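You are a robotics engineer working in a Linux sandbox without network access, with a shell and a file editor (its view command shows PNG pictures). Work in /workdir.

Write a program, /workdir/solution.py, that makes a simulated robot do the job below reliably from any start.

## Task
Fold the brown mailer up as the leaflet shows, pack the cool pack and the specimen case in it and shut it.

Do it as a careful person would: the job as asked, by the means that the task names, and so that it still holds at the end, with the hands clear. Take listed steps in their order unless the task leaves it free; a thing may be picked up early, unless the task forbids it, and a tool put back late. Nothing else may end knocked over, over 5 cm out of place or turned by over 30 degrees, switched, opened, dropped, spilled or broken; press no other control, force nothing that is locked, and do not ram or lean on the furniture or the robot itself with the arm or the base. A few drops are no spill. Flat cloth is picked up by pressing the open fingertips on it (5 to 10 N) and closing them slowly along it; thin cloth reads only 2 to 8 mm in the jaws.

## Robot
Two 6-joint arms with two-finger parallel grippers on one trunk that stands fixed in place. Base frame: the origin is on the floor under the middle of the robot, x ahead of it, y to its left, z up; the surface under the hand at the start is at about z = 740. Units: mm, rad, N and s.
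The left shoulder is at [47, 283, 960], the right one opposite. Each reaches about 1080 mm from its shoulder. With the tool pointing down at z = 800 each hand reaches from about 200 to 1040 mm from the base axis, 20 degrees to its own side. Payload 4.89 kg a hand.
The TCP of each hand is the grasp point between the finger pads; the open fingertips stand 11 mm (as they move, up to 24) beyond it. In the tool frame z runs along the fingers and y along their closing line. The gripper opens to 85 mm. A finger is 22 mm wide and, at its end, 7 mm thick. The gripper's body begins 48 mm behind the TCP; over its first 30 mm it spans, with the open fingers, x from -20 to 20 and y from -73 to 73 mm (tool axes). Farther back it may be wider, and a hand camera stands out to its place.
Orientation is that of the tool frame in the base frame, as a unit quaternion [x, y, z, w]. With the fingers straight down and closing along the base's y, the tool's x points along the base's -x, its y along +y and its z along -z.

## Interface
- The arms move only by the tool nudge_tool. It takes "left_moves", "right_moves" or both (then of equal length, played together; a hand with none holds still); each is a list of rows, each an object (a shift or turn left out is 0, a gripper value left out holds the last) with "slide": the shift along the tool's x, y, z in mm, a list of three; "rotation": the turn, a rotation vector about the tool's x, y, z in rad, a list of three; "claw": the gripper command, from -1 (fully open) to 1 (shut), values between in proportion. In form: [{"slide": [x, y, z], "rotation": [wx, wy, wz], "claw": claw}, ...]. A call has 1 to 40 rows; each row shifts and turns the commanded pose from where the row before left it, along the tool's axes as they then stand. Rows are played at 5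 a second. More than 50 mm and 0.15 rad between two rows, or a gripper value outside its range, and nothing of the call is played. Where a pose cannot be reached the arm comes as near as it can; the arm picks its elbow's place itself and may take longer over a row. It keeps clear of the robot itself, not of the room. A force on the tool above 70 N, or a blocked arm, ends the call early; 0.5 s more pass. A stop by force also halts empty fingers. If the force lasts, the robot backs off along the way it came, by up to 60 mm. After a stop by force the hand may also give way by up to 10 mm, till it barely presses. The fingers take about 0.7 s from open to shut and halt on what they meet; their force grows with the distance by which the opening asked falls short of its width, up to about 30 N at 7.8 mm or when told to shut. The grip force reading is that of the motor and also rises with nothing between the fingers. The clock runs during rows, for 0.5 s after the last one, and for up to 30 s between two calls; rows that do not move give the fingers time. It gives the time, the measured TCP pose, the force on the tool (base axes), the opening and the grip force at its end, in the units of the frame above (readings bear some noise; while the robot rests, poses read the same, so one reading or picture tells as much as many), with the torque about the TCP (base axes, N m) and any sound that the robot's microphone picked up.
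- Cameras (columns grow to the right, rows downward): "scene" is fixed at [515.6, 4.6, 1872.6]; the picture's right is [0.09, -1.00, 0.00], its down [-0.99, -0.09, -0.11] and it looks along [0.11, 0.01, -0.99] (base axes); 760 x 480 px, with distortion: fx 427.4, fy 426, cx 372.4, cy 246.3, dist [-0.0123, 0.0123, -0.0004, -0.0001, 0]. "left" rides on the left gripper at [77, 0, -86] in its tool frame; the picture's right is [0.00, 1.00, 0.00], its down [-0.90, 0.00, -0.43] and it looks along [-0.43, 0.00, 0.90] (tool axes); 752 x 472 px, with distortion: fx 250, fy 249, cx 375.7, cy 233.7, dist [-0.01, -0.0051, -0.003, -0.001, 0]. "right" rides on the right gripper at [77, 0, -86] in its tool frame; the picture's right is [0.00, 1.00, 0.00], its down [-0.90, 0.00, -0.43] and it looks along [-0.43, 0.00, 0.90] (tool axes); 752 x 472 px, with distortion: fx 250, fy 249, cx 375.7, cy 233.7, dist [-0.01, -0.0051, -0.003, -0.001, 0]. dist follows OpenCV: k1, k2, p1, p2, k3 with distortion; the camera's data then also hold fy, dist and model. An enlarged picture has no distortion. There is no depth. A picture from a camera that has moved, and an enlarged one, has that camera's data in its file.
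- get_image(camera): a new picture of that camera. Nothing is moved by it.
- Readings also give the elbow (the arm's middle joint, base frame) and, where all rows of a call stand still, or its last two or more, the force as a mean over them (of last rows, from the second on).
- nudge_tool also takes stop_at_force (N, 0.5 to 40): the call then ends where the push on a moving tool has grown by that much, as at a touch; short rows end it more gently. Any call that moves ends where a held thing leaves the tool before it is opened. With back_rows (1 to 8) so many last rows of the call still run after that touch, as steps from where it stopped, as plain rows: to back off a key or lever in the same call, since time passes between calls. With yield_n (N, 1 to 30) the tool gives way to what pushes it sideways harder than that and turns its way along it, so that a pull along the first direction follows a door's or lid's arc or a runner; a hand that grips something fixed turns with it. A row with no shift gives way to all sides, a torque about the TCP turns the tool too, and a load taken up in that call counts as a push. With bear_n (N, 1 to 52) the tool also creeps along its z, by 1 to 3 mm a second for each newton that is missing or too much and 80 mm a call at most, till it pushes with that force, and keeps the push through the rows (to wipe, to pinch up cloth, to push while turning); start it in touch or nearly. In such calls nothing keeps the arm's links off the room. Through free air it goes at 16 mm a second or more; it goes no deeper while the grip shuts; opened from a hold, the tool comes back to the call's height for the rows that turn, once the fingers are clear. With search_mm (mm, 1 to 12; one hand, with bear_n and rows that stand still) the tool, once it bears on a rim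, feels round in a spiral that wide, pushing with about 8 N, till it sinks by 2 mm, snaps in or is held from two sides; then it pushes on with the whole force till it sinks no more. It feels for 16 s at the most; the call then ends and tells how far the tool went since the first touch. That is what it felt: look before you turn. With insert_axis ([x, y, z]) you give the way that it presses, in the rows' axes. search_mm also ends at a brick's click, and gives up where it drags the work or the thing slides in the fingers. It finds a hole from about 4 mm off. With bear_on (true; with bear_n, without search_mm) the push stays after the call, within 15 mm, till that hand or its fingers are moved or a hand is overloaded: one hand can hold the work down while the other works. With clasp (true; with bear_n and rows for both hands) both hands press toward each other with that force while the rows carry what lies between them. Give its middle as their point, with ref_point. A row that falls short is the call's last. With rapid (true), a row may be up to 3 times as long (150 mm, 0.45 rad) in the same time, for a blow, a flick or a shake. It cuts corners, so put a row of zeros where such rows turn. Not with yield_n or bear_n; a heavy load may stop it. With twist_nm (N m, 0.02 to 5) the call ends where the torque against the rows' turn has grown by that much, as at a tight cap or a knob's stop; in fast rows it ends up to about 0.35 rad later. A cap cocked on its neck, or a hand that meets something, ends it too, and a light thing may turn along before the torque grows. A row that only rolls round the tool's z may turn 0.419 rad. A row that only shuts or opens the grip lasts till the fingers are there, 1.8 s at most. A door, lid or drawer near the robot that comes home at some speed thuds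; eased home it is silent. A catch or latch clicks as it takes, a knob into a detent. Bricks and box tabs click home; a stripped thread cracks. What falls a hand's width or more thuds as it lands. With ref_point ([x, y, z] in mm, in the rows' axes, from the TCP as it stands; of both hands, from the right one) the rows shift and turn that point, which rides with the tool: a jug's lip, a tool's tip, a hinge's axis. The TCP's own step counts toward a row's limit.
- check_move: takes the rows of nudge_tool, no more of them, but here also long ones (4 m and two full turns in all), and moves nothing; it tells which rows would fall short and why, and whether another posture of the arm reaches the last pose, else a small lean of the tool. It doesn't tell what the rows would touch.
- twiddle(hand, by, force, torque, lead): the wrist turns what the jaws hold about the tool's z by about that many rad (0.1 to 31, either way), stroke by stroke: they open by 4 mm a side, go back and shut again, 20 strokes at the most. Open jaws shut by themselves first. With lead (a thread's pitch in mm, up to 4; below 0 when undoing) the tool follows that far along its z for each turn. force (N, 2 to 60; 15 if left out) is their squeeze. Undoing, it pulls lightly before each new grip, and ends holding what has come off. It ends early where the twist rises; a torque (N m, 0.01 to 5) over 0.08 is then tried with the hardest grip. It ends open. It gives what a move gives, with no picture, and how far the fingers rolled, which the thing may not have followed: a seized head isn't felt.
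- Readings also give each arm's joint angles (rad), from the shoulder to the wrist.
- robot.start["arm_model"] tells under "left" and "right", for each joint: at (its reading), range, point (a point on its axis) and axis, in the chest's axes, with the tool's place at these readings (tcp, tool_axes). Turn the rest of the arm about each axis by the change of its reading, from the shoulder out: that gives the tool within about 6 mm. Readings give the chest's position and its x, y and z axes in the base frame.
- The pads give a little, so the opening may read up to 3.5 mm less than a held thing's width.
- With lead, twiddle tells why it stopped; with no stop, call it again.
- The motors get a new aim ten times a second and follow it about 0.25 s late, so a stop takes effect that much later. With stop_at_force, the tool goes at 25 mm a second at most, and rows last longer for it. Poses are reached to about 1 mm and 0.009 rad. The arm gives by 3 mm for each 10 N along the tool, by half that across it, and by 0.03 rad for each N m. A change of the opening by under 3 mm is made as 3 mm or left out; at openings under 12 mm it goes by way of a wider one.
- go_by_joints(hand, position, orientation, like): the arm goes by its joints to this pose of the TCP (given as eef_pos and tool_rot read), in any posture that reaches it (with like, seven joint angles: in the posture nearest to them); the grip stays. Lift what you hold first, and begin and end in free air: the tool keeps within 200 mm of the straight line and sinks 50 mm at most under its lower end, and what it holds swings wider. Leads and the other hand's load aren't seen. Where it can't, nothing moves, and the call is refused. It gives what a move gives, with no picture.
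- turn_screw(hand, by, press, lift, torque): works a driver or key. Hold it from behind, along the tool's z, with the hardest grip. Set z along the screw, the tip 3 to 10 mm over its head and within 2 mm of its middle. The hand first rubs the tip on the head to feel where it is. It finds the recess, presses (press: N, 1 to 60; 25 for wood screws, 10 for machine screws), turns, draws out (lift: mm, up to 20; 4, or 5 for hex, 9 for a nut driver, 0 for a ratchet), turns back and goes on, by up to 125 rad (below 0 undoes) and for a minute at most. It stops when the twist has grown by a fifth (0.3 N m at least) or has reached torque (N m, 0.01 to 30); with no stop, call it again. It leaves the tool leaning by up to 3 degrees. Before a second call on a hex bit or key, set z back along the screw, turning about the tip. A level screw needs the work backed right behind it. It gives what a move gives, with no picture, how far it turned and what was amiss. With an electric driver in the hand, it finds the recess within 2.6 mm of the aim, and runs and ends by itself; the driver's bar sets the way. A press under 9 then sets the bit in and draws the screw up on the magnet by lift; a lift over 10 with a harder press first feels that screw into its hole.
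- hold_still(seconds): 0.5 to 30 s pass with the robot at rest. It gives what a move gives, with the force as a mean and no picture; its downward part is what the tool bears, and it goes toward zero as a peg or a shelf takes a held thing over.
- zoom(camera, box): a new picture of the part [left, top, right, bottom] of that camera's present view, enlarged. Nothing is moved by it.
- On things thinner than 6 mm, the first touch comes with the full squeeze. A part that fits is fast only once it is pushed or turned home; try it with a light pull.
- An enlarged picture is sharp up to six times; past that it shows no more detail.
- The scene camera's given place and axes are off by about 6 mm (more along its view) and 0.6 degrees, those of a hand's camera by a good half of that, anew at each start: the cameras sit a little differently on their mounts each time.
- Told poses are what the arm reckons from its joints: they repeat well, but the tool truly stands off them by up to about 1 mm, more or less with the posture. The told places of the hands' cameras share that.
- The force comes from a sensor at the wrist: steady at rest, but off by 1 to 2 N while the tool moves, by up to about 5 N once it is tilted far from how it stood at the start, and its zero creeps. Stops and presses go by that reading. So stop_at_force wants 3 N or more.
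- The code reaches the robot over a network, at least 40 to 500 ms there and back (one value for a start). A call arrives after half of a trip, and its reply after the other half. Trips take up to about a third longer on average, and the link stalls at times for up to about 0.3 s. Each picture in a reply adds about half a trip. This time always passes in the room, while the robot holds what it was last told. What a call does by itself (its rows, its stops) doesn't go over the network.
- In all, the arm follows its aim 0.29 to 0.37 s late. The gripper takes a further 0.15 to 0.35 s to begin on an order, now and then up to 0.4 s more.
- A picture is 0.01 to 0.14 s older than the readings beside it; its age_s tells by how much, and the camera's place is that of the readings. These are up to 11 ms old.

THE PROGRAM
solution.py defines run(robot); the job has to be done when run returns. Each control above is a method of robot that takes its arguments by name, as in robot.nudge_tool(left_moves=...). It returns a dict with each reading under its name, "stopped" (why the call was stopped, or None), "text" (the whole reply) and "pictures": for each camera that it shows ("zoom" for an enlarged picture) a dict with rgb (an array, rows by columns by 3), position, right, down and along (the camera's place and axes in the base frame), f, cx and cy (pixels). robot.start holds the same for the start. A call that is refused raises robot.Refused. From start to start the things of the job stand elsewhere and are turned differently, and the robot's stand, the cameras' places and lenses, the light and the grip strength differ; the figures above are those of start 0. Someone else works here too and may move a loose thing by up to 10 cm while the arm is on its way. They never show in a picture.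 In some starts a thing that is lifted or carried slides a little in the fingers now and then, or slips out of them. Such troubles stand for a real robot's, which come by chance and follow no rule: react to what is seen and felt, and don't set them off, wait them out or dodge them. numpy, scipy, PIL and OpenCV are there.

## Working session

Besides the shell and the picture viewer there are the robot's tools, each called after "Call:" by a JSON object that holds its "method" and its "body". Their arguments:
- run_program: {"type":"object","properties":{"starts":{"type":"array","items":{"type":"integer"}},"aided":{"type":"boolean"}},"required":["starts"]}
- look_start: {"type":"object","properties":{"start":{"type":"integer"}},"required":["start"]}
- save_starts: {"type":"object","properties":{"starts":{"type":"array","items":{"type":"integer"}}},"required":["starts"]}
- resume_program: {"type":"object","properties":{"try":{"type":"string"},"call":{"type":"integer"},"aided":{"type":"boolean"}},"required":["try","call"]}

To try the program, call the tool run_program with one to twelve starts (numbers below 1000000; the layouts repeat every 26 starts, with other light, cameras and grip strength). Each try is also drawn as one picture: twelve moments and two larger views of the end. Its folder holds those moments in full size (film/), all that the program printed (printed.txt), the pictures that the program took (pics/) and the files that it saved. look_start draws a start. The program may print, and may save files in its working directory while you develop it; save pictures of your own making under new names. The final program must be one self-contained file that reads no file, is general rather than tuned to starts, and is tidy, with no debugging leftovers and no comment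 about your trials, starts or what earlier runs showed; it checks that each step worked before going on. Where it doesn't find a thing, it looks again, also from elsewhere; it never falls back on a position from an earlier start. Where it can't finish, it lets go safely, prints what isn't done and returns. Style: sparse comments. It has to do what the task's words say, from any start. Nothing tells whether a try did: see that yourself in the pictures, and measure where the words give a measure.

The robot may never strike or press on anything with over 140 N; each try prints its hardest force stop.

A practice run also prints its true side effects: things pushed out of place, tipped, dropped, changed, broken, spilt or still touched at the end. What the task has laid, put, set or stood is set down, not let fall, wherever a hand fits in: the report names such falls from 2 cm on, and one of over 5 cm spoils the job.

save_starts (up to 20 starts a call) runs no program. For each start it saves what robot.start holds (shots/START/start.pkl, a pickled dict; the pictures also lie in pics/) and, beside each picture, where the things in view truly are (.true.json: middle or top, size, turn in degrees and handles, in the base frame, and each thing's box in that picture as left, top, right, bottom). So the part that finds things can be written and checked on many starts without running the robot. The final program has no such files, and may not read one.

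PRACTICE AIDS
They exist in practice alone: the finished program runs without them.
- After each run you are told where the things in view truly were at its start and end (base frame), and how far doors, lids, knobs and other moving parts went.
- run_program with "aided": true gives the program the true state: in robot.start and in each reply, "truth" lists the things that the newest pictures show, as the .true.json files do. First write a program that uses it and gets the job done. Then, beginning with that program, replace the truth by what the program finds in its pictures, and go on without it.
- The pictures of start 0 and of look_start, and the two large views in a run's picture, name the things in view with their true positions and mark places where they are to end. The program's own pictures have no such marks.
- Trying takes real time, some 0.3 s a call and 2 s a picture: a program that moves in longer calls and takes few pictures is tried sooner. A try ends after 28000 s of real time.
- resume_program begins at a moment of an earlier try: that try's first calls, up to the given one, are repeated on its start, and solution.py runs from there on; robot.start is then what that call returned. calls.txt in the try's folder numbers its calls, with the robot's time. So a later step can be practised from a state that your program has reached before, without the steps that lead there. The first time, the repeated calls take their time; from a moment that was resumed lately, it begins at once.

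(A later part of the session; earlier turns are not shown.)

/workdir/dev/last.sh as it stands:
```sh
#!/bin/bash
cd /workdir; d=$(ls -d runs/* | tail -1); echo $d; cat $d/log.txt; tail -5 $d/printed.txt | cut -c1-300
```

Call:
{"method": "resume_program", "body": {"try": "016_start0", "call": 30, "aided": true}}

```text
start 0: the program ran to its end; ended at 289 s after 122 calls; force stops 0; side effects: none; picture: runs/023_start0/film.png
truly, at the start (base frame, mm): brown mailer middle [743.0, 31.0, 741.0], turned -96.0 degrees; cool pack middle [784.0, 419.0, 749.0], turned -119.0 degrees; brown mailer inside top [747.0, 31.0, 743.0], turned -96.0 degrees; specimen case middle [597.0, -372.0, 749.0], turned -109.0 degrees; brown mailer right inner wall middle [723.0, -164.0, 741.0], turned to 0.0 degrees (shut 90.0, open 0.0); brown mailer right wall top middle [726.0, -131.0, 741.0], turned to 0.0 degrees (shut 90.0, open 0.0); brown mailer right outer wall middle [730.0, -97.0, 741.0], turned to 0.0 degrees (shut 90.0, open 0.0); brown mailer right front ear middle [640.0, -81.0, 741.0], turned to -0.0 degrees (shut 90.0, open 0.0); brown mailer right back ear middle [820.0, -100.0, 741.0], turned to 0.0 degrees (shut 90.0, open 0.0); brown mailer left front ear middle [665.0, 162.0, 741.0], turned to -0.0 degrees (shut 90.0, open 0.0); brown mailer right lid wing middle [914.0, -97.0, 741.0], turned to 0.0 degrees (shut 90.0, open 0.0); brown mailer left inner wall middle [763.0, 226.0, 741.0], turned to 0.0 degrees (shut 90.0, open 0.0); brown mailer left wall top middle [760.0, 193.0, 741.0], turned to 0.0 degrees (shut 90.0, open 0.0); brown mailer front wall middle [652.0, 40.0, 741.0], turned to 0.0 degrees (shut 90.0, open 0.0); brown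 mailer left outer wall middle [756.0, 159.0, 741.0], turned to 0.0 degrees (shut 90.0, open 0.0); brown mailer back wall middle [835.0, 21.0, 741.0], turned to -0.0 degrees (shut 90.0, open 0.0)
truly, at the end (base frame, mm): brown mailer middle [631.0, 8.0, 742.0], turned -91.0 degrees; cool pack middle [784.0, 419.0, 749.0], turned -119.0 degrees; brown mailer inside top [635.0, 8.0, 743.0], turned -91.0 degrees; specimen case middle [597.0, -372.0, 749.0], turned -109.0 degrees; brown mailer left front ear middle [589.0, 105.0, 778.0], turned to 87.9 degrees (shut 90.0, open 0.0); brown mailer right front ear middle [585.0, -88.0, 778.0], turned to 86.9 degrees (shut 90.0, open 0.0); brown mailer left inner wall middle [635.0, 196.0, 763.0], turned to 31.3 degrees (shut 90.0, open 0.0); brown mailer left outer wall middle [633.0, 137.0, 742.0], turned to 0.0 degrees (shut 90.0, open 0.0); brown mailer right inner wall middle [627.0, -181.0, 761.0], turned to 38.6 degrees (shut 90.0, open 0.0); brown mailer left wall top middle [634.0, 171.0, 742.0], turned to 10.1 degrees (shut 90.0, open 0.0); brown mailer right outer wall middle [628.0, -121.0, 741.0], turned to -0.0 degrees (shut 90.0, open 0.0); brown mailer right wall top middle [627.0, -155.0, 742.0], turned to 1.2 degrees (shut 90.0, open 0.0); brown mailer right back ear middle [713.0, -116.0, 760.0], turned to -1.5 degrees (shut 90.0, open 0.0); brown mailer left back ear middle [718.0, 128.0, 760.0], turned to -1.5 degrees (shut 90.0, open 0.0); brown mailer front wall middle [560.0, 9.0, 770.0], turned to 72.5 degrees (shut 90.0, open 0.0); brown mailer right lid wing middle [776.0, -101.0, 829.0], turned to 32.6 degrees (shut 90.0, open 0.0)
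truly, parts that move: brown mailer right inner wall turns from 90 (shut) to 0 (open) degrees: 0 at the start, 0 to 81.9 on the way, 38.6 at the end; brown mailer right wall top turns from 90 (shut) to 0 (open) degrees: 0 at the start, -0.1 to 14.3 on the way, 1.2 at the end; brown mailer right outer wall turns from 90 (shut) to 0 (open) degrees: 0 at the start, -0.1 to 1.8 on the way, -0 at the end; brown mailer right front ear turns from 90 (shut) to 0 (open) degrees: -0 at the start, -0.2 to 150.5 on the way, 86.9 at the end; brown mailer right back ear turns from 90 (shut) to 0 (open) degrees: 0 at the start, -2.4 to 0.1 on the way, -1.5 at the end; brown mailer left front ear turns from 90 (shut) to 0 (open) degrees: -0 at the start, -0.2 to 152.2 on the way, 87.9 at the end; brown mailer right lid wing turns from 90 (shut) to 0 (open) degrees: 0 at the start, 0 to 88.8 on the way, 32.6 at the end; brown mailer left inner wall turns from 90 (shut) to 0 (open) degrees: 0 at the start, 0 to 67.8 on the way, 31.3 at the end
```

```bash
/workdir/dev/last.sh
```

```text
runs/023_start0
[31] pose [631.   2. -91.]
[38] lifted t 49.3 l [-135.8  199.    34.6] F[ 0.7 -0.4 -0.3] g0.0 | r [ 25.2 195.9   4.9] F[14.8 -9.4 36.6] g0.0
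[49] lifted t 72.9 l [-25.3 196.1   5.9] F[-15.   -5.4  34.9] g0.0 | r [128.6 198.5  40.7] F[11.3 -3.1 10.1] g0.0
[55] pose [632.    2.  -91.2]
[59] under t 93.7 l [ -0.6 -15.2   7.8] F[-0.9 -3.7 36.1] g0.0 | r [ 98.8 195.2  12.3] F[-0.4  3.  -0.8] g2.7
[72] 137 t 130.5 l [-140.2  -14.6    6. ] F[ 1.6 -7.4 35.5] g0.0 | r [76.4 14.  61.4] F[0.9 0.9 0.7] g0.0
[73]     scene (array([-4. , -2.1,  2. ]), -91.0, 0) rlw=43.0 lbe=-1.4 lfe=1.4 lid=3.5 bw=134.1
[77]     scene (array([-5. , -2.1,  2. ]), -91.0, 0) rlw=43.1 lbe=-1.4 lfe=1.3 lid=1.2
[78] pose [630.    7.  -91.4]
[84] lifted t 149.2 l [111.6   1.6  10.3] F[-13.8  -3.1  35.7] g0.0 | r [216.1   0.5  47.3] F[11.7 -2.  10.3] g0.0
[96] lifted t 171.4 l [-218.8    0.8   43.7] F[-6.5  0.8  3.7] g0.0 | r [-112.2    2.2    9.6] F[12.9 -6.9 37.7] g0.0
[102] pose [633.   7. -92.]
[108] lifted t 195.6 l [-19.2  22.5   5.4] F[ 1.1 10.2 39.5] g0.0 | r [  29.9 -109.9   42.3] F[ 0.7 -6.2  2.1] g0.0
[115] pose [630.   8. -91.]
[121] ear t 230.8 l [-133.    -9.9    5.4] F[-0.8 -6.7 31.2] g0.0 | r [65.9 35.2 25.5] F[-0.   0.4 -0.5] g0.0
[122]     right (array([0., 0., 1.]), -91.0, 0) lwt=10.2 liw=31.4 rbe=-1.5 bw=42.4 lbe=-1.3 rwt=1.2 fw=78.6 riw=38.7
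[128] ear t 245.6 l [-133.1   -9.6    5.5] F[-0.9 -5.7 29. ] g0.0 | r [ 66.4 -37.   26.7] F[0.7 0.7 0. ] g0.0
[129]     right (array([0., 0., 2.]), -91.0, 0) rfe=150.3 lwt=10.2 liw=31.4 fw=72.7 lbe=-1.3 rwt=1.2 riw=38.6 rbe=-1.5 bw=42.5
[134]     scene (array([0., 0., 2.]), -91.0, 0) rfe=86.9 liw=31.4 riw=38.6 rwt=1.2 lwt=10.2 lbe=-1.3 rbe=-1.5 fw=72.3
[140] ear t 269.2 l [-66.2  37.2  26.4] F[-0.6 -0.9 -0.3] g0.0 | r [132.5  -9.6   4.9] F[ 1.1 -7.7 31.2] g0.0
[141]     left (array([0., 0., 1.]), -91.0, 0) rwt=1.2 riw=38.6 rfe=86.9 lbe=-1.5 bw=39.9 rbe=-1.5 lwt=10.1 fw=72.3 liw=31.3
[146] ear t 283.2 l [-65.8 -36.2  25.5] F[-0.8  0.3  0. ] g0.0 | r [132.5  -9.3   4.9] F[ 1.3 -7.3 31.2] g0.0
[147]     left (array([-0.,  1.,  1.]), -91.0, 0) lfe=152.0 rwt=1.2 riw=38.6 rfe=86.9 fw=73.0 rbe=-1.5 lwt=10.1 liw=31.3 lbe=-1.5 bw=39.9
[152]     scene (array([-0.,  1.,  2.]), -91.0, 0) lfe=87.9 rfe=86.9 liw=31.3 riw=38.6 lwt=10.1 rwt=1.2 rbe=-1.5 lbe=-1.5 fw=72.5 rlw=32.6
real 638.1250431537628
```

View /workdir/runs/023_start0/film.png

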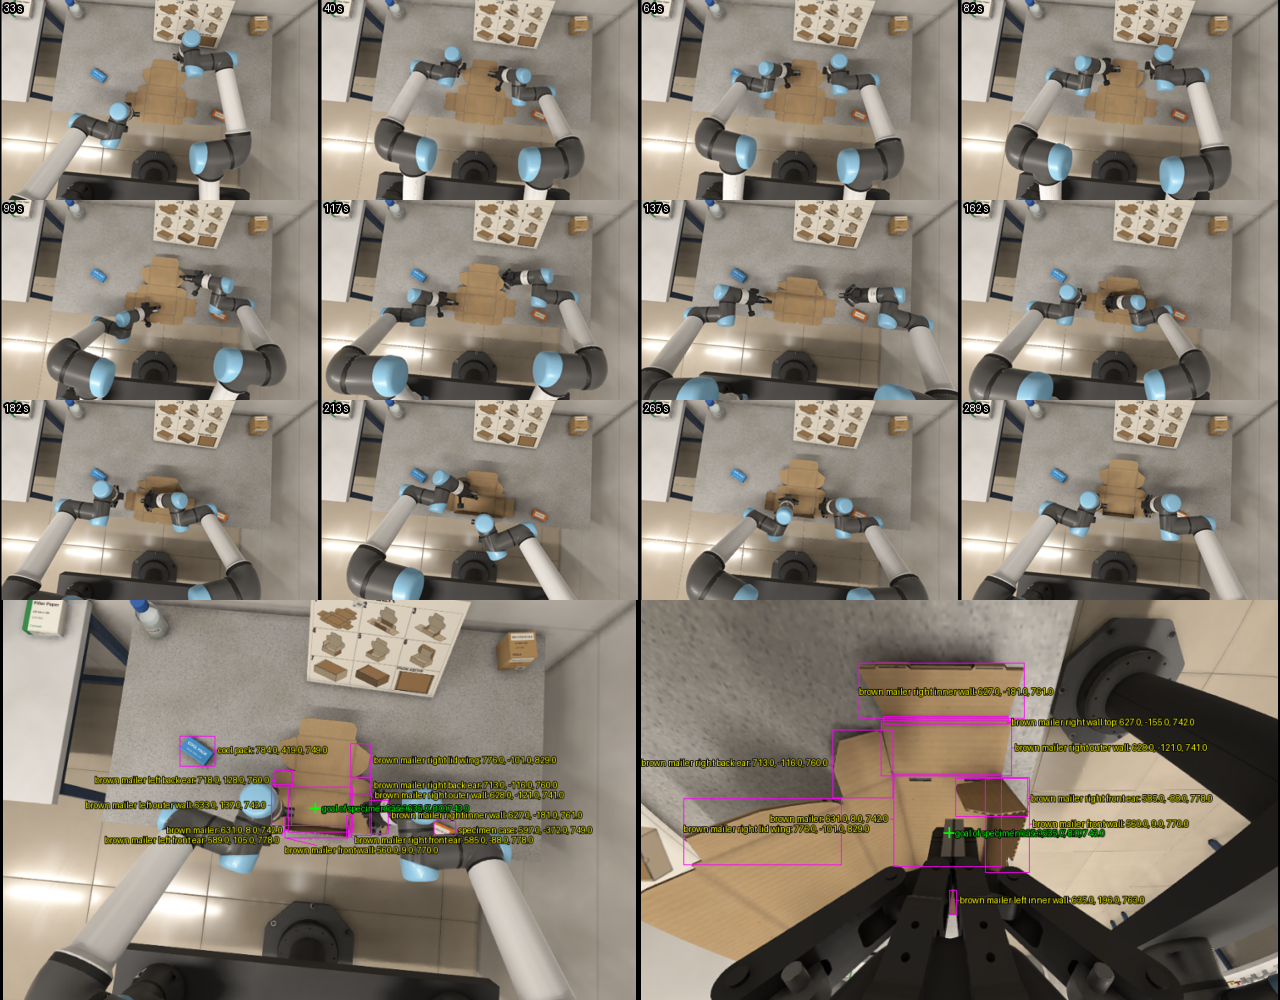

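```bash
cd /workdir; ls runs/023_start0/pics | grep png | tr '\n' ' '; sed -n 31,40p runs/023_start0/calls.txt
```

```text
038_scene.png 039_scene.png 070_scene.png 095_scene.png 099_scene.png 100_scene.png 129_scene.png 144_scene.png 152_right.png 160_right.png 165_scene.png 173_left.png 180_left.png 185_scene.png 31 33.6 s get_image
32 36.1 s nudge_tool
33 39.7 s nudge_tool
34 41.4 s nudge_tool
35 42.8 s nudge_tool
36 44.0 s nudge_tool
37 45.4 s nudge_tool
38 49.3 s nudge_tool
39 50.9 s nudge_tool
40 53.7 s nudge_tool
```

```bash
cd /workdir/dev; cat core.py; cat dbg.py; cat head.py; cat t1.py; cat mk.sh last.sh
```

```text
"""Folds a roll-end mailer, packs a cool pack and a specimen case in it and shuts it."""
from collections import namedtuple

import cv2
import numpy as np
from scipy.optimize import least_squares
from scipy.spatial.transform import Rotation

# The mailer's frame: origin on the table under the middle of its floor, x to the right,
# y toward the lid, z up. A hand is +1 (right) or -1 (left). Lengths in mm, angles in degrees.
RIGHT, LEFT = 1, -1
NAME = {RIGHT: "right", LEFT: "left"}
TABLE_Z = 740.0
DOWN = np.array([[0.0, -1, 0], [-1, 0, 0], [0, 0, -1]])
Pose = namedtuple("Pose", "tip rot gap")


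class Failed(Exception):
    pass


def vec(*a):
    return np.array(a, float)


def unit(v):
    return np.asarray(v, float) / np.linalg.norm(v)


def sin(a):
    return np.sin(np.radians(a))


def cos(a):
    return np.cos(np.radians(a))


def wrap(a):
    return (a + 180) % 360 - 180


def turn(axis, a):
    return Rotation.from_euler(axis, a, degrees=True).as_matrix()


def steps(a, b, size):
    return np.linspace(a, b, int(np.ceil(abs(b - a) / size)) + 1)


def tip_length(gap):
    """How far the fingertips stand beyond the TCP at this opening."""
    return np.sqrt(57.5 ** 2 - (gap / 2 - 5.5) ** 2) - 33.2


def pose(hand, x, y, z, yaw=0, out=0, back=0, gap=0):
    """Fingertips at a point, the hand turned by yaw and leant outward and back; mirrored for the left."""
    rot = turn("y", hand * out) @ turn("x", -back) @ turn("z", hand * yaw) @ DOWN
    return Pose(vec(hand * x, y, z), rot, gap)


def shifted(p, x=0, y=0, z=0, gap=None):
    return Pose(p.tip + vec(x, y, z), p.rot, p.gap if gap is None else gap)


class Rig:
    """Moves the hands through poses given in the mailer's frame."""

    def __init__(self, robot):
        self.robot = robot
        self.last = robot.start
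        self.origin, self.yaw = vec(650, 0, TABLE_Z), -90.0
        self.aim, self.gap = {}, {}
        for hand in NAME:
            self.gap[hand] = min(85.0, self.read(hand, "finger_gap"))
            self.sync(hand)

    @property
    def axes(self):
        return turn("z", self.yaw)

    def set_frame(self, x, y, yaw):
        self.origin, self.yaw = vec(x, y, TABLE_Z), yaw

    def to_base(self, p):
        return self.origin + np.asarray(p, float) @ self.axes.T

    def to_frame(self, p):
        return (np.asarray(p, float) - self.origin) @ self.axes

    def read(self, hand, what):
        return self.last[f"{NAME[hand]}_{what}"]

    def measured(self, hand):
        return vec(*self.read(hand, "eef_pos")), Rotation.from_quat(self.read(hand, "tool_rot")).as_matrix()

    def sync(self, hand):
        self.aim[hand] = self.measured(hand)

    def _in_frame(self, tcp, rot, gap):
        return Pose(self.to_frame(tcp + rot[:, 2] * tip_length(gap)), self.axes.T @ rot, gap)

    def now(self, hand):
        """The commanded pose."""
        return self._in_frame(*self.aim[hand], self.gap[hand])

    def tip(self, hand):
        """Where the fingertips are measured to be."""
        return self._in_frame(*self.measured(hand), self.read(hand, "finger_gap")).tip

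    def force(self, hand):
        return vec(*self.read(hand, "force")) @ self.axes

    def _sample(self, hand, path, step, swing):
        out, a = [], self.now(hand)
        for b in path:
            rotvec = Rotation.from_matrix(a.rot.T @ b.rot).as_rotvec()
            n = max(1, np.linalg.norm(b.tip - a.tip) / step, np.degrees(np.linalg.norm(rotvec)) / swing,
                    abs(b.gap - a.gap) / 15)
            n = int(np.ceil(n - 1e-6))
            for t in np.arange(1, n + 1) / n:
                out.append(Pose(a.tip + t * (b.tip - a.tip), a.rot @ Rotation.from_rotvec(t * rotvec).as_matrix(),
                                a.gap + t * (b.gap - a.gap)))
            a = b
        return out

    def _row(self, hand, p):
        rot = self.axes @ p.rot
        tcp = self.to_base(p.tip) - rot[:, 2] * tip_length(p.gap)
        was, was_rot = self.aim[hand]
        row = {"slide": (was_rot.T @ (tcp - was)).tolist(),
               "rotation": Rotation.from_matrix(was_rot.T @ rot).as_rotvec().tolist()}
        if abs(p.gap - self.gap[hand]) > 1e-6:
            row["claw"] = float(np.clip(1 - p.gap / 42.5, -1, 1))
        self.aim[hand], self.gap[hand] = (tcp, rot), p.gap
        return row

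    def move(self, paths, step=38, swing=8, **options):
        """Plays {hand: [poses]}; tells whether it ran to its end."""
        samples = {hand: self._sample(hand, path, step, swing) for hand, path in paths.items()}
        count = max(map(len, samples.values()))
        for first in range(0, count, 40):
            rows = {f"{NAME[hand]}_moves": [self._row(hand, poses[min(i, len(poses) - 1)])
                                            for i in range(first, min(count, first + 40))]
                    for hand, poses in samples.items()}
            self.last = self.robot.nudge_tool(**rows, **options)
            if self.last["stopped"]:
                for hand in paths:
                    self.sync(hand)
                return False
        return True

    def error(self, hand):
        (a, a_rot), (b, b_rot) = self.aim[hand], self.measured(hand)
        return np.linalg.norm(a - b), np.degrees(Rotation.from_matrix(a_rot.T @ b_rot).magnitude())

    def work(self, hand, path, step=8, swing=8):
        """A move in touch with something."""
        if not self.move({hand: path}, step, swing):
            raise Failed(f"the {NAME[hand]} hand was stopped: {self.last['stopped']}")

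    def travel(self, paths, step=38):
        """A move that ends in free air, exactly at the last pose."""
        for _ in range(3):
            if not self.move(paths, step):
                raise Failed(f"a hand was stopped on its way: {self.last['stopped']}")
            paths = {hand: path[-1:] for hand, path in paths.items()
                     if self.error(hand)[0] > 1.5 or self.error(hand)[1] > 1.0}
            if not paths:
                return
            for hand in paths:
                self.sync(hand)
        if any(np.linalg.norm(self.tip(hand) - path[-1].tip) > 4 for hand, path in paths.items()):
            raise Failed("a pose is out of reach")

    def touch(self, hand, shift, force=4):
        """Goes on by shift till it touches; tells whether it did."""
        return not self.move({hand: [shifted(self.now(hand), *shift)]}, step=2, stop_at_force=force)

    def hold(self, hand, force, lean=(0, 0)):
        """Presses down, a little along lean, and keeps pressing while the other hand works."""
        p = self.now(hand)
        axis = p.rot.T @ unit([*lean, -1])
        self.move({hand: [p] * 5}, bear_n=force, bear_on=True, insert_axis=axis.tolist())
        self.sync(hand)

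    def rest(self, seconds=0.6):
        self.last = self.robot.hold_still(seconds=seconds)

    def picture(self, camera):
        return self.robot.get_image(camera=camera)["pictures"][camera]


np.set_printoptions(precision=1, suppress=True, linewidth=200)
import time
T0=time.time()
def log(*a):
    with open('log.txt','a') as f: print(*a,file=f)
class Counter:
    def __init__(s,r): s._r=r; s.n=0; s.start=r.start; s.Refused=r.Refused
    def __getattr__(s,k):
        f=getattr(s._r,k)
        def g(**kw):
            s.n+=1; r=f(**kw)
            ex=[l[:150] for l in r['text'].split('\n') if not l.startswith(('left_','right_','chest','time_s','left joints','right joints'))]
            ex=[l for l in ex if l and 'as much as was asked' not in l and k not in('get_image','zoom')]
            if ex: log('   #',s.n,k,ex)
            return r
        return g
def short(k): return ''.join(w[0] for w in k.split()) if k!='lid' else k
def show(rig,tag=''):
    log(f'[{rig.robot.n}]',tag,'t',rig.last['time_s'],' | '.join(f"{NAME[h][0]} {rig.tip(h)} F{rig.force(h)} g{rig.read(h,'finger_gap')}" for h in (LEFT,RIGHT)))
def truth(rig,cam='scene',tag='',quiet=False):
    r=rig.robot.get_image(camera=cam)
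    T={t['name'].replace('brown mailer ',''): t for t in r['truth']}
    m=T.get('brown mailer')
    if not quiet: log(f'[{rig.robot.n}]   ',tag,cam,(rig.to_frame(m['centre']),m['yaw'],m['tilt']) if m else '',' '.join(f"{short(k)}={v['now']}" for k,v in T.items() if 'now' in v and abs(v['now'])>0.9))
    return T
def true_pose(T):
    m=T['brown mailer']; c=np.array(m['centre'][:2]); yaw=m['yaw']
    for part in ('inner wall','outer wall'):
        a,b=T.get('left '+part),T.get('right '+part)
        if a and b and (part=='outer wall' or abs(a['now'])+abs(b['now'])<1):
            d=np.array(b['pivot'])-np.array(a['pivot']); yaw=np.degrees(np.arctan2(d[1],d[0]))
            c=(c+(np.array(b['pivot'])+np.array(a['pivot']))[:2])/3; break
    return c[0],c[1],yaw
def relocate(rig,cam='scene'):
    p=true_pose(truth(rig,cam,quiet=True)); rig.set_frame(*p); log(f'[{rig.robot.n}] pose',np.array(p)); return p
def run(robot):
    rig=Rig(Counter(robot)); rig.robot.n=N0
    try:
        main(rig)
    except Failed as e:
        log('FAILED',e); show(rig)
    log('real',time.time()-T0)
def main(rig):
    p=relocate(rig)
    rig.travel({h:[pose(h,200,0,160)] for h in NAME})
    for h in (LEFT,RIGHT):
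        bend_wing(rig,h,92)
    p=relocate(rig)
    fold_back_wall(rig)
    p=relocate(rig)
    for h in (RIGHT,LEFT):
        bend_inner_wall(rig,h,92)
    p=relocate(rig)
    fold_front_wall(rig)
    p=relocate(rig)
    fold_ears(rig,RIGHT)
    truth(rig)
    fold_ears(rig,LEFT)
    truth(rig)
N0=30
#!/bin/bash
cd /workdir/dev; cat "$@" > ../solution.py
#!/bin/bash
cd /workdir; d=$(ls -d runs/* | tail -1); echo $d; cat $d/log.txt; tail -5 $d/printed.txt | cut -c1-300
```

```bash
cd /workdir/dev; cat stages.py
```

```text
def park_pose(hand, gap=0):
    return pose(hand, 330, -40, 260, gap=gap)


PIVOT = vec(0, 50, 0)
# Inside corners of the flat blank; fingertips in two opposite ones cage it.
SIDE_NOTCH, LID_NOTCH = vec(152, 61, 0), vec(86, 234, 0)
CAGES = [(SIDE_NOTCH * [s, -1, 1], far * [-s, 1, 1]) for s in (1, -1) for far in (SIDE_NOTCH, LID_NOTCH)]
SWING = 50


def beyond_reach(hand, p):
    """How far a point on the table lies beyond what an upright hand reaches."""
    return max(0, np.hypot(p[0] - 60, p[1] + hand * 420) - 905)


def slide_blank(rig, now, goal):
    """Slides the flat blank from one (x, y, yaw) toward another, as far as one stroke turns it."""
    want = wrap(goal[2] - now[2])
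    start, end = (vec(p[0], p[1], TABLE_Z) + turn("z", p[2]) @ PIVOT for p in (now, goal))

    def finger(corner, angle, t, slack):
        axes = turn("z", now[2] + angle * t)
        room = vec(*(np.abs(axes.T[:2, :2]) @ [11, 6.5] + slack), 0)
        return start + t * (end - start) + axes @ (corner + room * np.sign(corner) - PIVOT)

    def stroke(cage):
        cage = sorted(cage, key=lambda corner: -finger(corner, 0, 0, 0)[1])
        d = finger(cage[0], 0, 0, 0) - finger(cage[1], 0, 0, 0)
        slant = np.degrees(np.arctan2(-d[0], d[1]))
        angle = np.clip(slant + want, -SWING, SWING) - slant
        excess = max(beyond_reach(hand, finger(corner, angle, t, 15))
                     for hand, corner in zip((LEFT, RIGHT), cage) for t in (0, 0.5, 1))
        return (excess + 5 * max(0, abs(slant) - SWING), abs(want - angle) + 0.1 * abs(slant)), angle, cage

    _, by, cage = min(map(stroke, CAGES), key=lambda s: s[0])
    corners = dict(zip((LEFT, RIGHT), cage))
    rig.set_frame(start[0], start[1], -90)

    def at(hand, t, slack, z=-0.7):
        return pose(RIGHT, *rig.to_frame(finger(corners[hand], by, t, slack))[:2], z)

    rig.travel({hand: [at(hand, 0, 15, 110), at(hand, 0, 15, 10)] for hand in NAME})
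    rig.move({hand: [at(hand, 0, 15), at(hand, 0, 3)] for hand in NAME}, step=5)
    show(rig,'pressed')
    n = int(max(abs(by) / 2.5, np.linalg.norm(end - start) / 8)) + 1
    for ts in np.array_split(np.arange(1, n + 1) / n, 5):
        rig.move({hand: [at(hand, t, 3) for t in ts] for hand in NAME})
        show(rig,f'dragged {by*ts[-1]:.0f}'); log(np.array(true_pose(truth(rig,'scene',quiet=True))), start+ts[-1]*(end-start)-turn('z',now[2]+by*ts[-1])@PIVOT, now[2]+by*ts[-1])
    rig.travel({hand: [at(hand, 1, 8, 3), at(hand, 1, 8, 110)] for hand in NAME})


def press(rig, hand, p, force=40, lean=(0, 0), others=None):
    """Sets a hand down on the card at pose p and leaves it pressing."""
    rig.travel({hand: [shifted(p, z=80), shifted(p, z=12)], **(others or {})})
    rig.hold(hand, force, lean)


def lift_edge(rig, hand, at, reach, length, peak, dwell=0):
    """Folds a flat panel up by its free edge. at(d, z) is the finger's pose d outside the hinge."""
    inward = unit(at(0, 0).tip - at(1, 0).tip)
    rig.work(hand, [at(length + reach + 9, 0)], step=4)
    if not rig.touch(hand, 20 * inward):
        raise Failed("a panel's edge was not felt")
    edge = rig.now(hand)
    rig.work(hand, [shifted(edge, *(8 * inward))], step=2)
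    rig.work(hand, [shifted(edge, *((length - (length - 8) * cos(a)) * inward + vec(0, 0, (length - 4) * sin(a))))
                    for a in steps(4, 48, 4)], step=6)
    show(rig,'lifted')
    rig.work(hand, [at(length + reach + 12, length * 0.75), at(length + reach + 12, 8)], step=15)
    if peak:
        push_over(rig, hand, at, reach, length, 20, peak, dwell)


def push_over(rig, hand, at, reach, length, start, peak, dwell):
    """Pushes a raised panel on to the peak angle and lets it spring back slowly."""
    def on(a):
        if a < 90:
            return at(length * cos(a) + 1.5 * sin(a) + reach, max(6, length * sin(a) - 10.5))
        return at((length - 12) * cos(a) + 1.5 * sin(a) + reach, 1.5 + (length - 12) * sin(a) - 1.5 * cos(a))

    rig.work(hand, [on(a) for a in steps(start, peak, 8)], step=10)
    if dwell:
        rig.rest(dwell)
    rig.work(hand, [on(a) for a in steps(peak - 10, 0.5 * peak - 12, 10)], step=12)


def bend_wing(rig, hand, peak):
    def at(d, z):
        return pose(hand, 87 + d, 198, z, yaw=90)

    press(rig, -hand, pose(-hand, 30, 195, 3, out=35, back=-10), lean=(0.35 * hand, 0), others={hand: [at(72, 100), at(72, 10)]})
    lift_edge(rig, hand, at, 11, 52, peak)
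    rig.travel({hand: [at(72, 100)], -hand: [shifted(rig.now(-hand), z=80)]})


def bend_inner_wall(rig, hand, peak):
    def at(d, z):
        return pose(hand, 162.5 + d, 0, z, yaw=90)

    press(rig, -hand, pose(-hand, -108, 0, 3, out=42, yaw=90), lean=(0.35 * hand, 0), others={hand: [at(82, 100), at(82, 10)]})
    lift_edge(rig, hand, at, 11, 62, peak)
    rig.travel({hand: [at(82, 100)], -hand: [shifted(rig.now(-hand), z=80)]})


def fold_front_wall(rig):
    def at(d, z):
        return pose(RIGHT, 30, -61.5 - d, z)

    press(rig, LEFT, pose(LEFT, 20, 25, 3, out=35, back=10), lean=(0, -0.35), others={RIGHT: [at(81, 110), at(81, 10)]})
    lift_edge(rig, RIGHT, at, 11, 60.5, 136, 7)
    rig.travel({RIGHT: [at(55, 110)], LEFT: [shifted(rig.now(LEFT), z=80)]})


def behind_lid(angle, radius, x):
    """The right finger's pose when it bears on the outside of the lid."""
    base = pose(RIGHT, 0, 0, 0, yaw=90, out=50)
    outside = vec(0, sin(angle), -cos(angle))
    clear = 1.5 + 11 * abs(outside @ base.rot[:, 0]) + 6.5 * abs(outside @ base.rot[:, 1])
    return shifted(base, *(vec(x, 61.5 + radius * cos(angle), 1.5 + radius * sin(angle)) + clear * outside))


def by_outer_finger(hand, x, y, z, out, gap):
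    """Jaws closing across the box, the outer finger's inner tip at a point."""
    return pose(hand, x - gap / 2 * cos(out), y, z + gap / 2 * sin(out), out=out, gap=gap)


def turned(p, axis, point, angle):
    rot = turn(axis, angle)
    return Pose(point + rot @ (p.tip - point), rot @ p.rot, p.gap)


def fold_back_wall(rig):
    hinge = vec(0, 61.5, 1.5)
    press(rig, LEFT, pose(LEFT, 0, -15, 3, out=40, back=-20), 35,
          others={RIGHT: [by_outer_finger(RIGHT, 185, 196, 110, 48, 60), by_outer_finger(RIGHT, 165, 196, 8, 48, 60)]})
    fork = shifted(by_outer_finger(RIGHT, 100, 196, 11, 48, 3), gap=0)
    rig.work(RIGHT, [by_outer_finger(RIGHT, 102, 196, 8, 48, 60)], step=12)
    rig.work(RIGHT, [shifted(fork, gap=20), fork, fork, fork, fork], step=4)
    show(rig,'under')
    rig.work(RIGHT, [turned(fork, "x", hinge, a) for a in steps(3, 58, 4)], step=10)
    rig.work(RIGHT, [turned(fork, "x", hinge, a) for a in steps(52, 22, 6)], step=18)
    rig.work(RIGHT, [turned(shifted(fork, gap=24), "x", hinge, 22)] * 3)
    rig.travel({RIGHT: [turned(shifted(fork, 60 * sin(48), 0, 60 * cos(48), gap=24), "x", hinge, 22),
                        behind_lid(20, 135, 190), behind_lid(9, 135, 175)]})
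    rig.work(RIGHT, [behind_lid(9, 135, 80)], step=15)
    rig.work(RIGHT, [behind_lid(a, np.interp(a, [40, 110], [135, 115]), 80) for a in steps(12, 112, 6)], step=15)
    rig.work(RIGHT, [behind_lid(a, 115, 80) for a in steps(105, 45, 8)], step=18)
    rig.travel({LEFT: [shifted(rig.now(LEFT), z=60)]})
    press(rig, LEFT, pose(LEFT, 140, -15, 3, out=42), 35)
    rig.work(RIGHT, [behind_lid(a, np.interp(a, [100, 136], [115, 75]), 75) for a in steps(50, 138, 6)], step=14)
    rig.rest(7)
    show(rig,'137'); truth(rig)
    rig.work(RIGHT, [behind_lid(a, np.interp(a, [100, 136], [115, 75]), 75) for a in steps(130, 66, 6)], step=14)
    rig.travel({RIGHT: [shifted(rig.now(RIGHT), x=90, y=10), shifted(rig.now(RIGHT), x=130, y=-60, z=40)], LEFT: [shifted(rig.now(LEFT), x=-30, z=90)]})
    truth(rig)


def fold_ear(rig, hand, end, peak=152):
    """Sweeps an ear round; end is -1 for the front wall's and 1 for the back wall's."""
    def at(a, off=0, lift=0):
        lean = 25 * (end > 0)
        base = pose(hand, 0, 0, 0, out=lean * cos(0.6 * max(a, 0)), back=-lean * sin(0.6 * max(a, 0)))
        along, outside = vec(hand * cos(a), -end * sin(a), 0), vec(hand * sin(a), end * cos(a), 0)
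        clear = 1.5 + 11 * abs(outside[1]) + 6.5 * abs(outside[0]) + off
        return shifted(base, *(vec(hand * 95, end * 68, 26 + lift) + 40 * along + clear * outside))

    rig.travel({hand: [at(0, 18, 75), at(0, 18)]})
    rig.work(hand, [at(a) for a in steps(0, peak, 10)], step=12)
    rig.rest(4)
    show(rig,'ear'); truth(rig,NAME[hand])
    rig.work(hand, [at(a) for a in steps(peak - 10, 75, 12)], step=12)
    rig.travel({hand: [at(75, 6), at(75, 10, 75)]})


def fold_ears(rig, hand):
    press(rig, -hand, pose(-hand, 133, -10, 3, yaw=90, out=15), 30)
    fold_ear(rig, hand, 1)
    fold_ear(rig, hand, -1)
    rig.travel({-hand: [shifted(rig.now(-hand), z=110)]})


def by_inner_finger(hand, x, y, z, out, gap):
    """Jaws closing across the box, the inner finger's back tip at a point."""
    return pose(hand, x + (gap / 2 + 7) * cos(out), y, z - (gap / 2 + 7) * sin(out), out=out, gap=gap)


def roll_side(rig, hand):
    y = -8

    def under(a, bend, s, out, gap):
        d = a + bend
        return by_inner_finger(hand, 98 + 68 * cos(a) + s * cos(d) + 1.5 * sin(d), y,
                               1.5 + 68 * sin(a) + s * sin(d) - 1.5 * cos(d), out, gap)

    start = under(0, 42, 28, 52, 0)
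    press(rig, -hand, pose(-hand, 15, -5, 3, out=24), 35,
          others={hand: [shifted(start, hand * 70, z=90), shifted(start, hand * 55, z=0)]})
    rig.work(hand, [start, under(3, 58, 30, 50, 0), under(15, 62, 33, 42, 0), under(30, 62, 38, 30, 0)], step=8)
    show(rig,'30'); truth(rig,NAME[hand])
    rig.work(hand, [under(45, 62, 41, 20, 0), under(60, 62, 43, 20, 5), under(75, 62, 44, 20, 25), under(90, 65, 45, 20, 55)], step=8)
    show(rig,'90'); truth(rig,NAME[hand])
    rig.work(hand, [by_inner_finger(hand, 50, y, 68, 20, 55), by_inner_finger(hand, 48, y, 52, 15, 50)], step=5)
    show(rig,'over'); truth(rig,NAME[hand])
    rig.work(hand, [by_inner_finger(hand, 48, y, 35, 8, 46), by_inner_finger(hand, 49, y, 22, 0, 44)], step=5)
    show(rig,'down'); truth(rig,NAME[hand])
    rig.work(hand, [by_outer_finger(hand, 100, y, 18, 0, 25)], step=2)
    show(rig,'25'); truth(rig,NAME[hand])
    shut = pose(hand, 94.5, y, 18)
    rig.work(hand, [by_outer_finger(hand, 100, y, 18, 0, 12), shut, shut, shut], step=2)
    show(rig,'shut'); truth(rig,NAME[hand])
    rig.work(hand, [shifted(shut, gap=40)] * 3)
    rig.travel({hand: [shifted(shut, z=90, gap=40)]})
    truth(rig,NAME[hand])
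```

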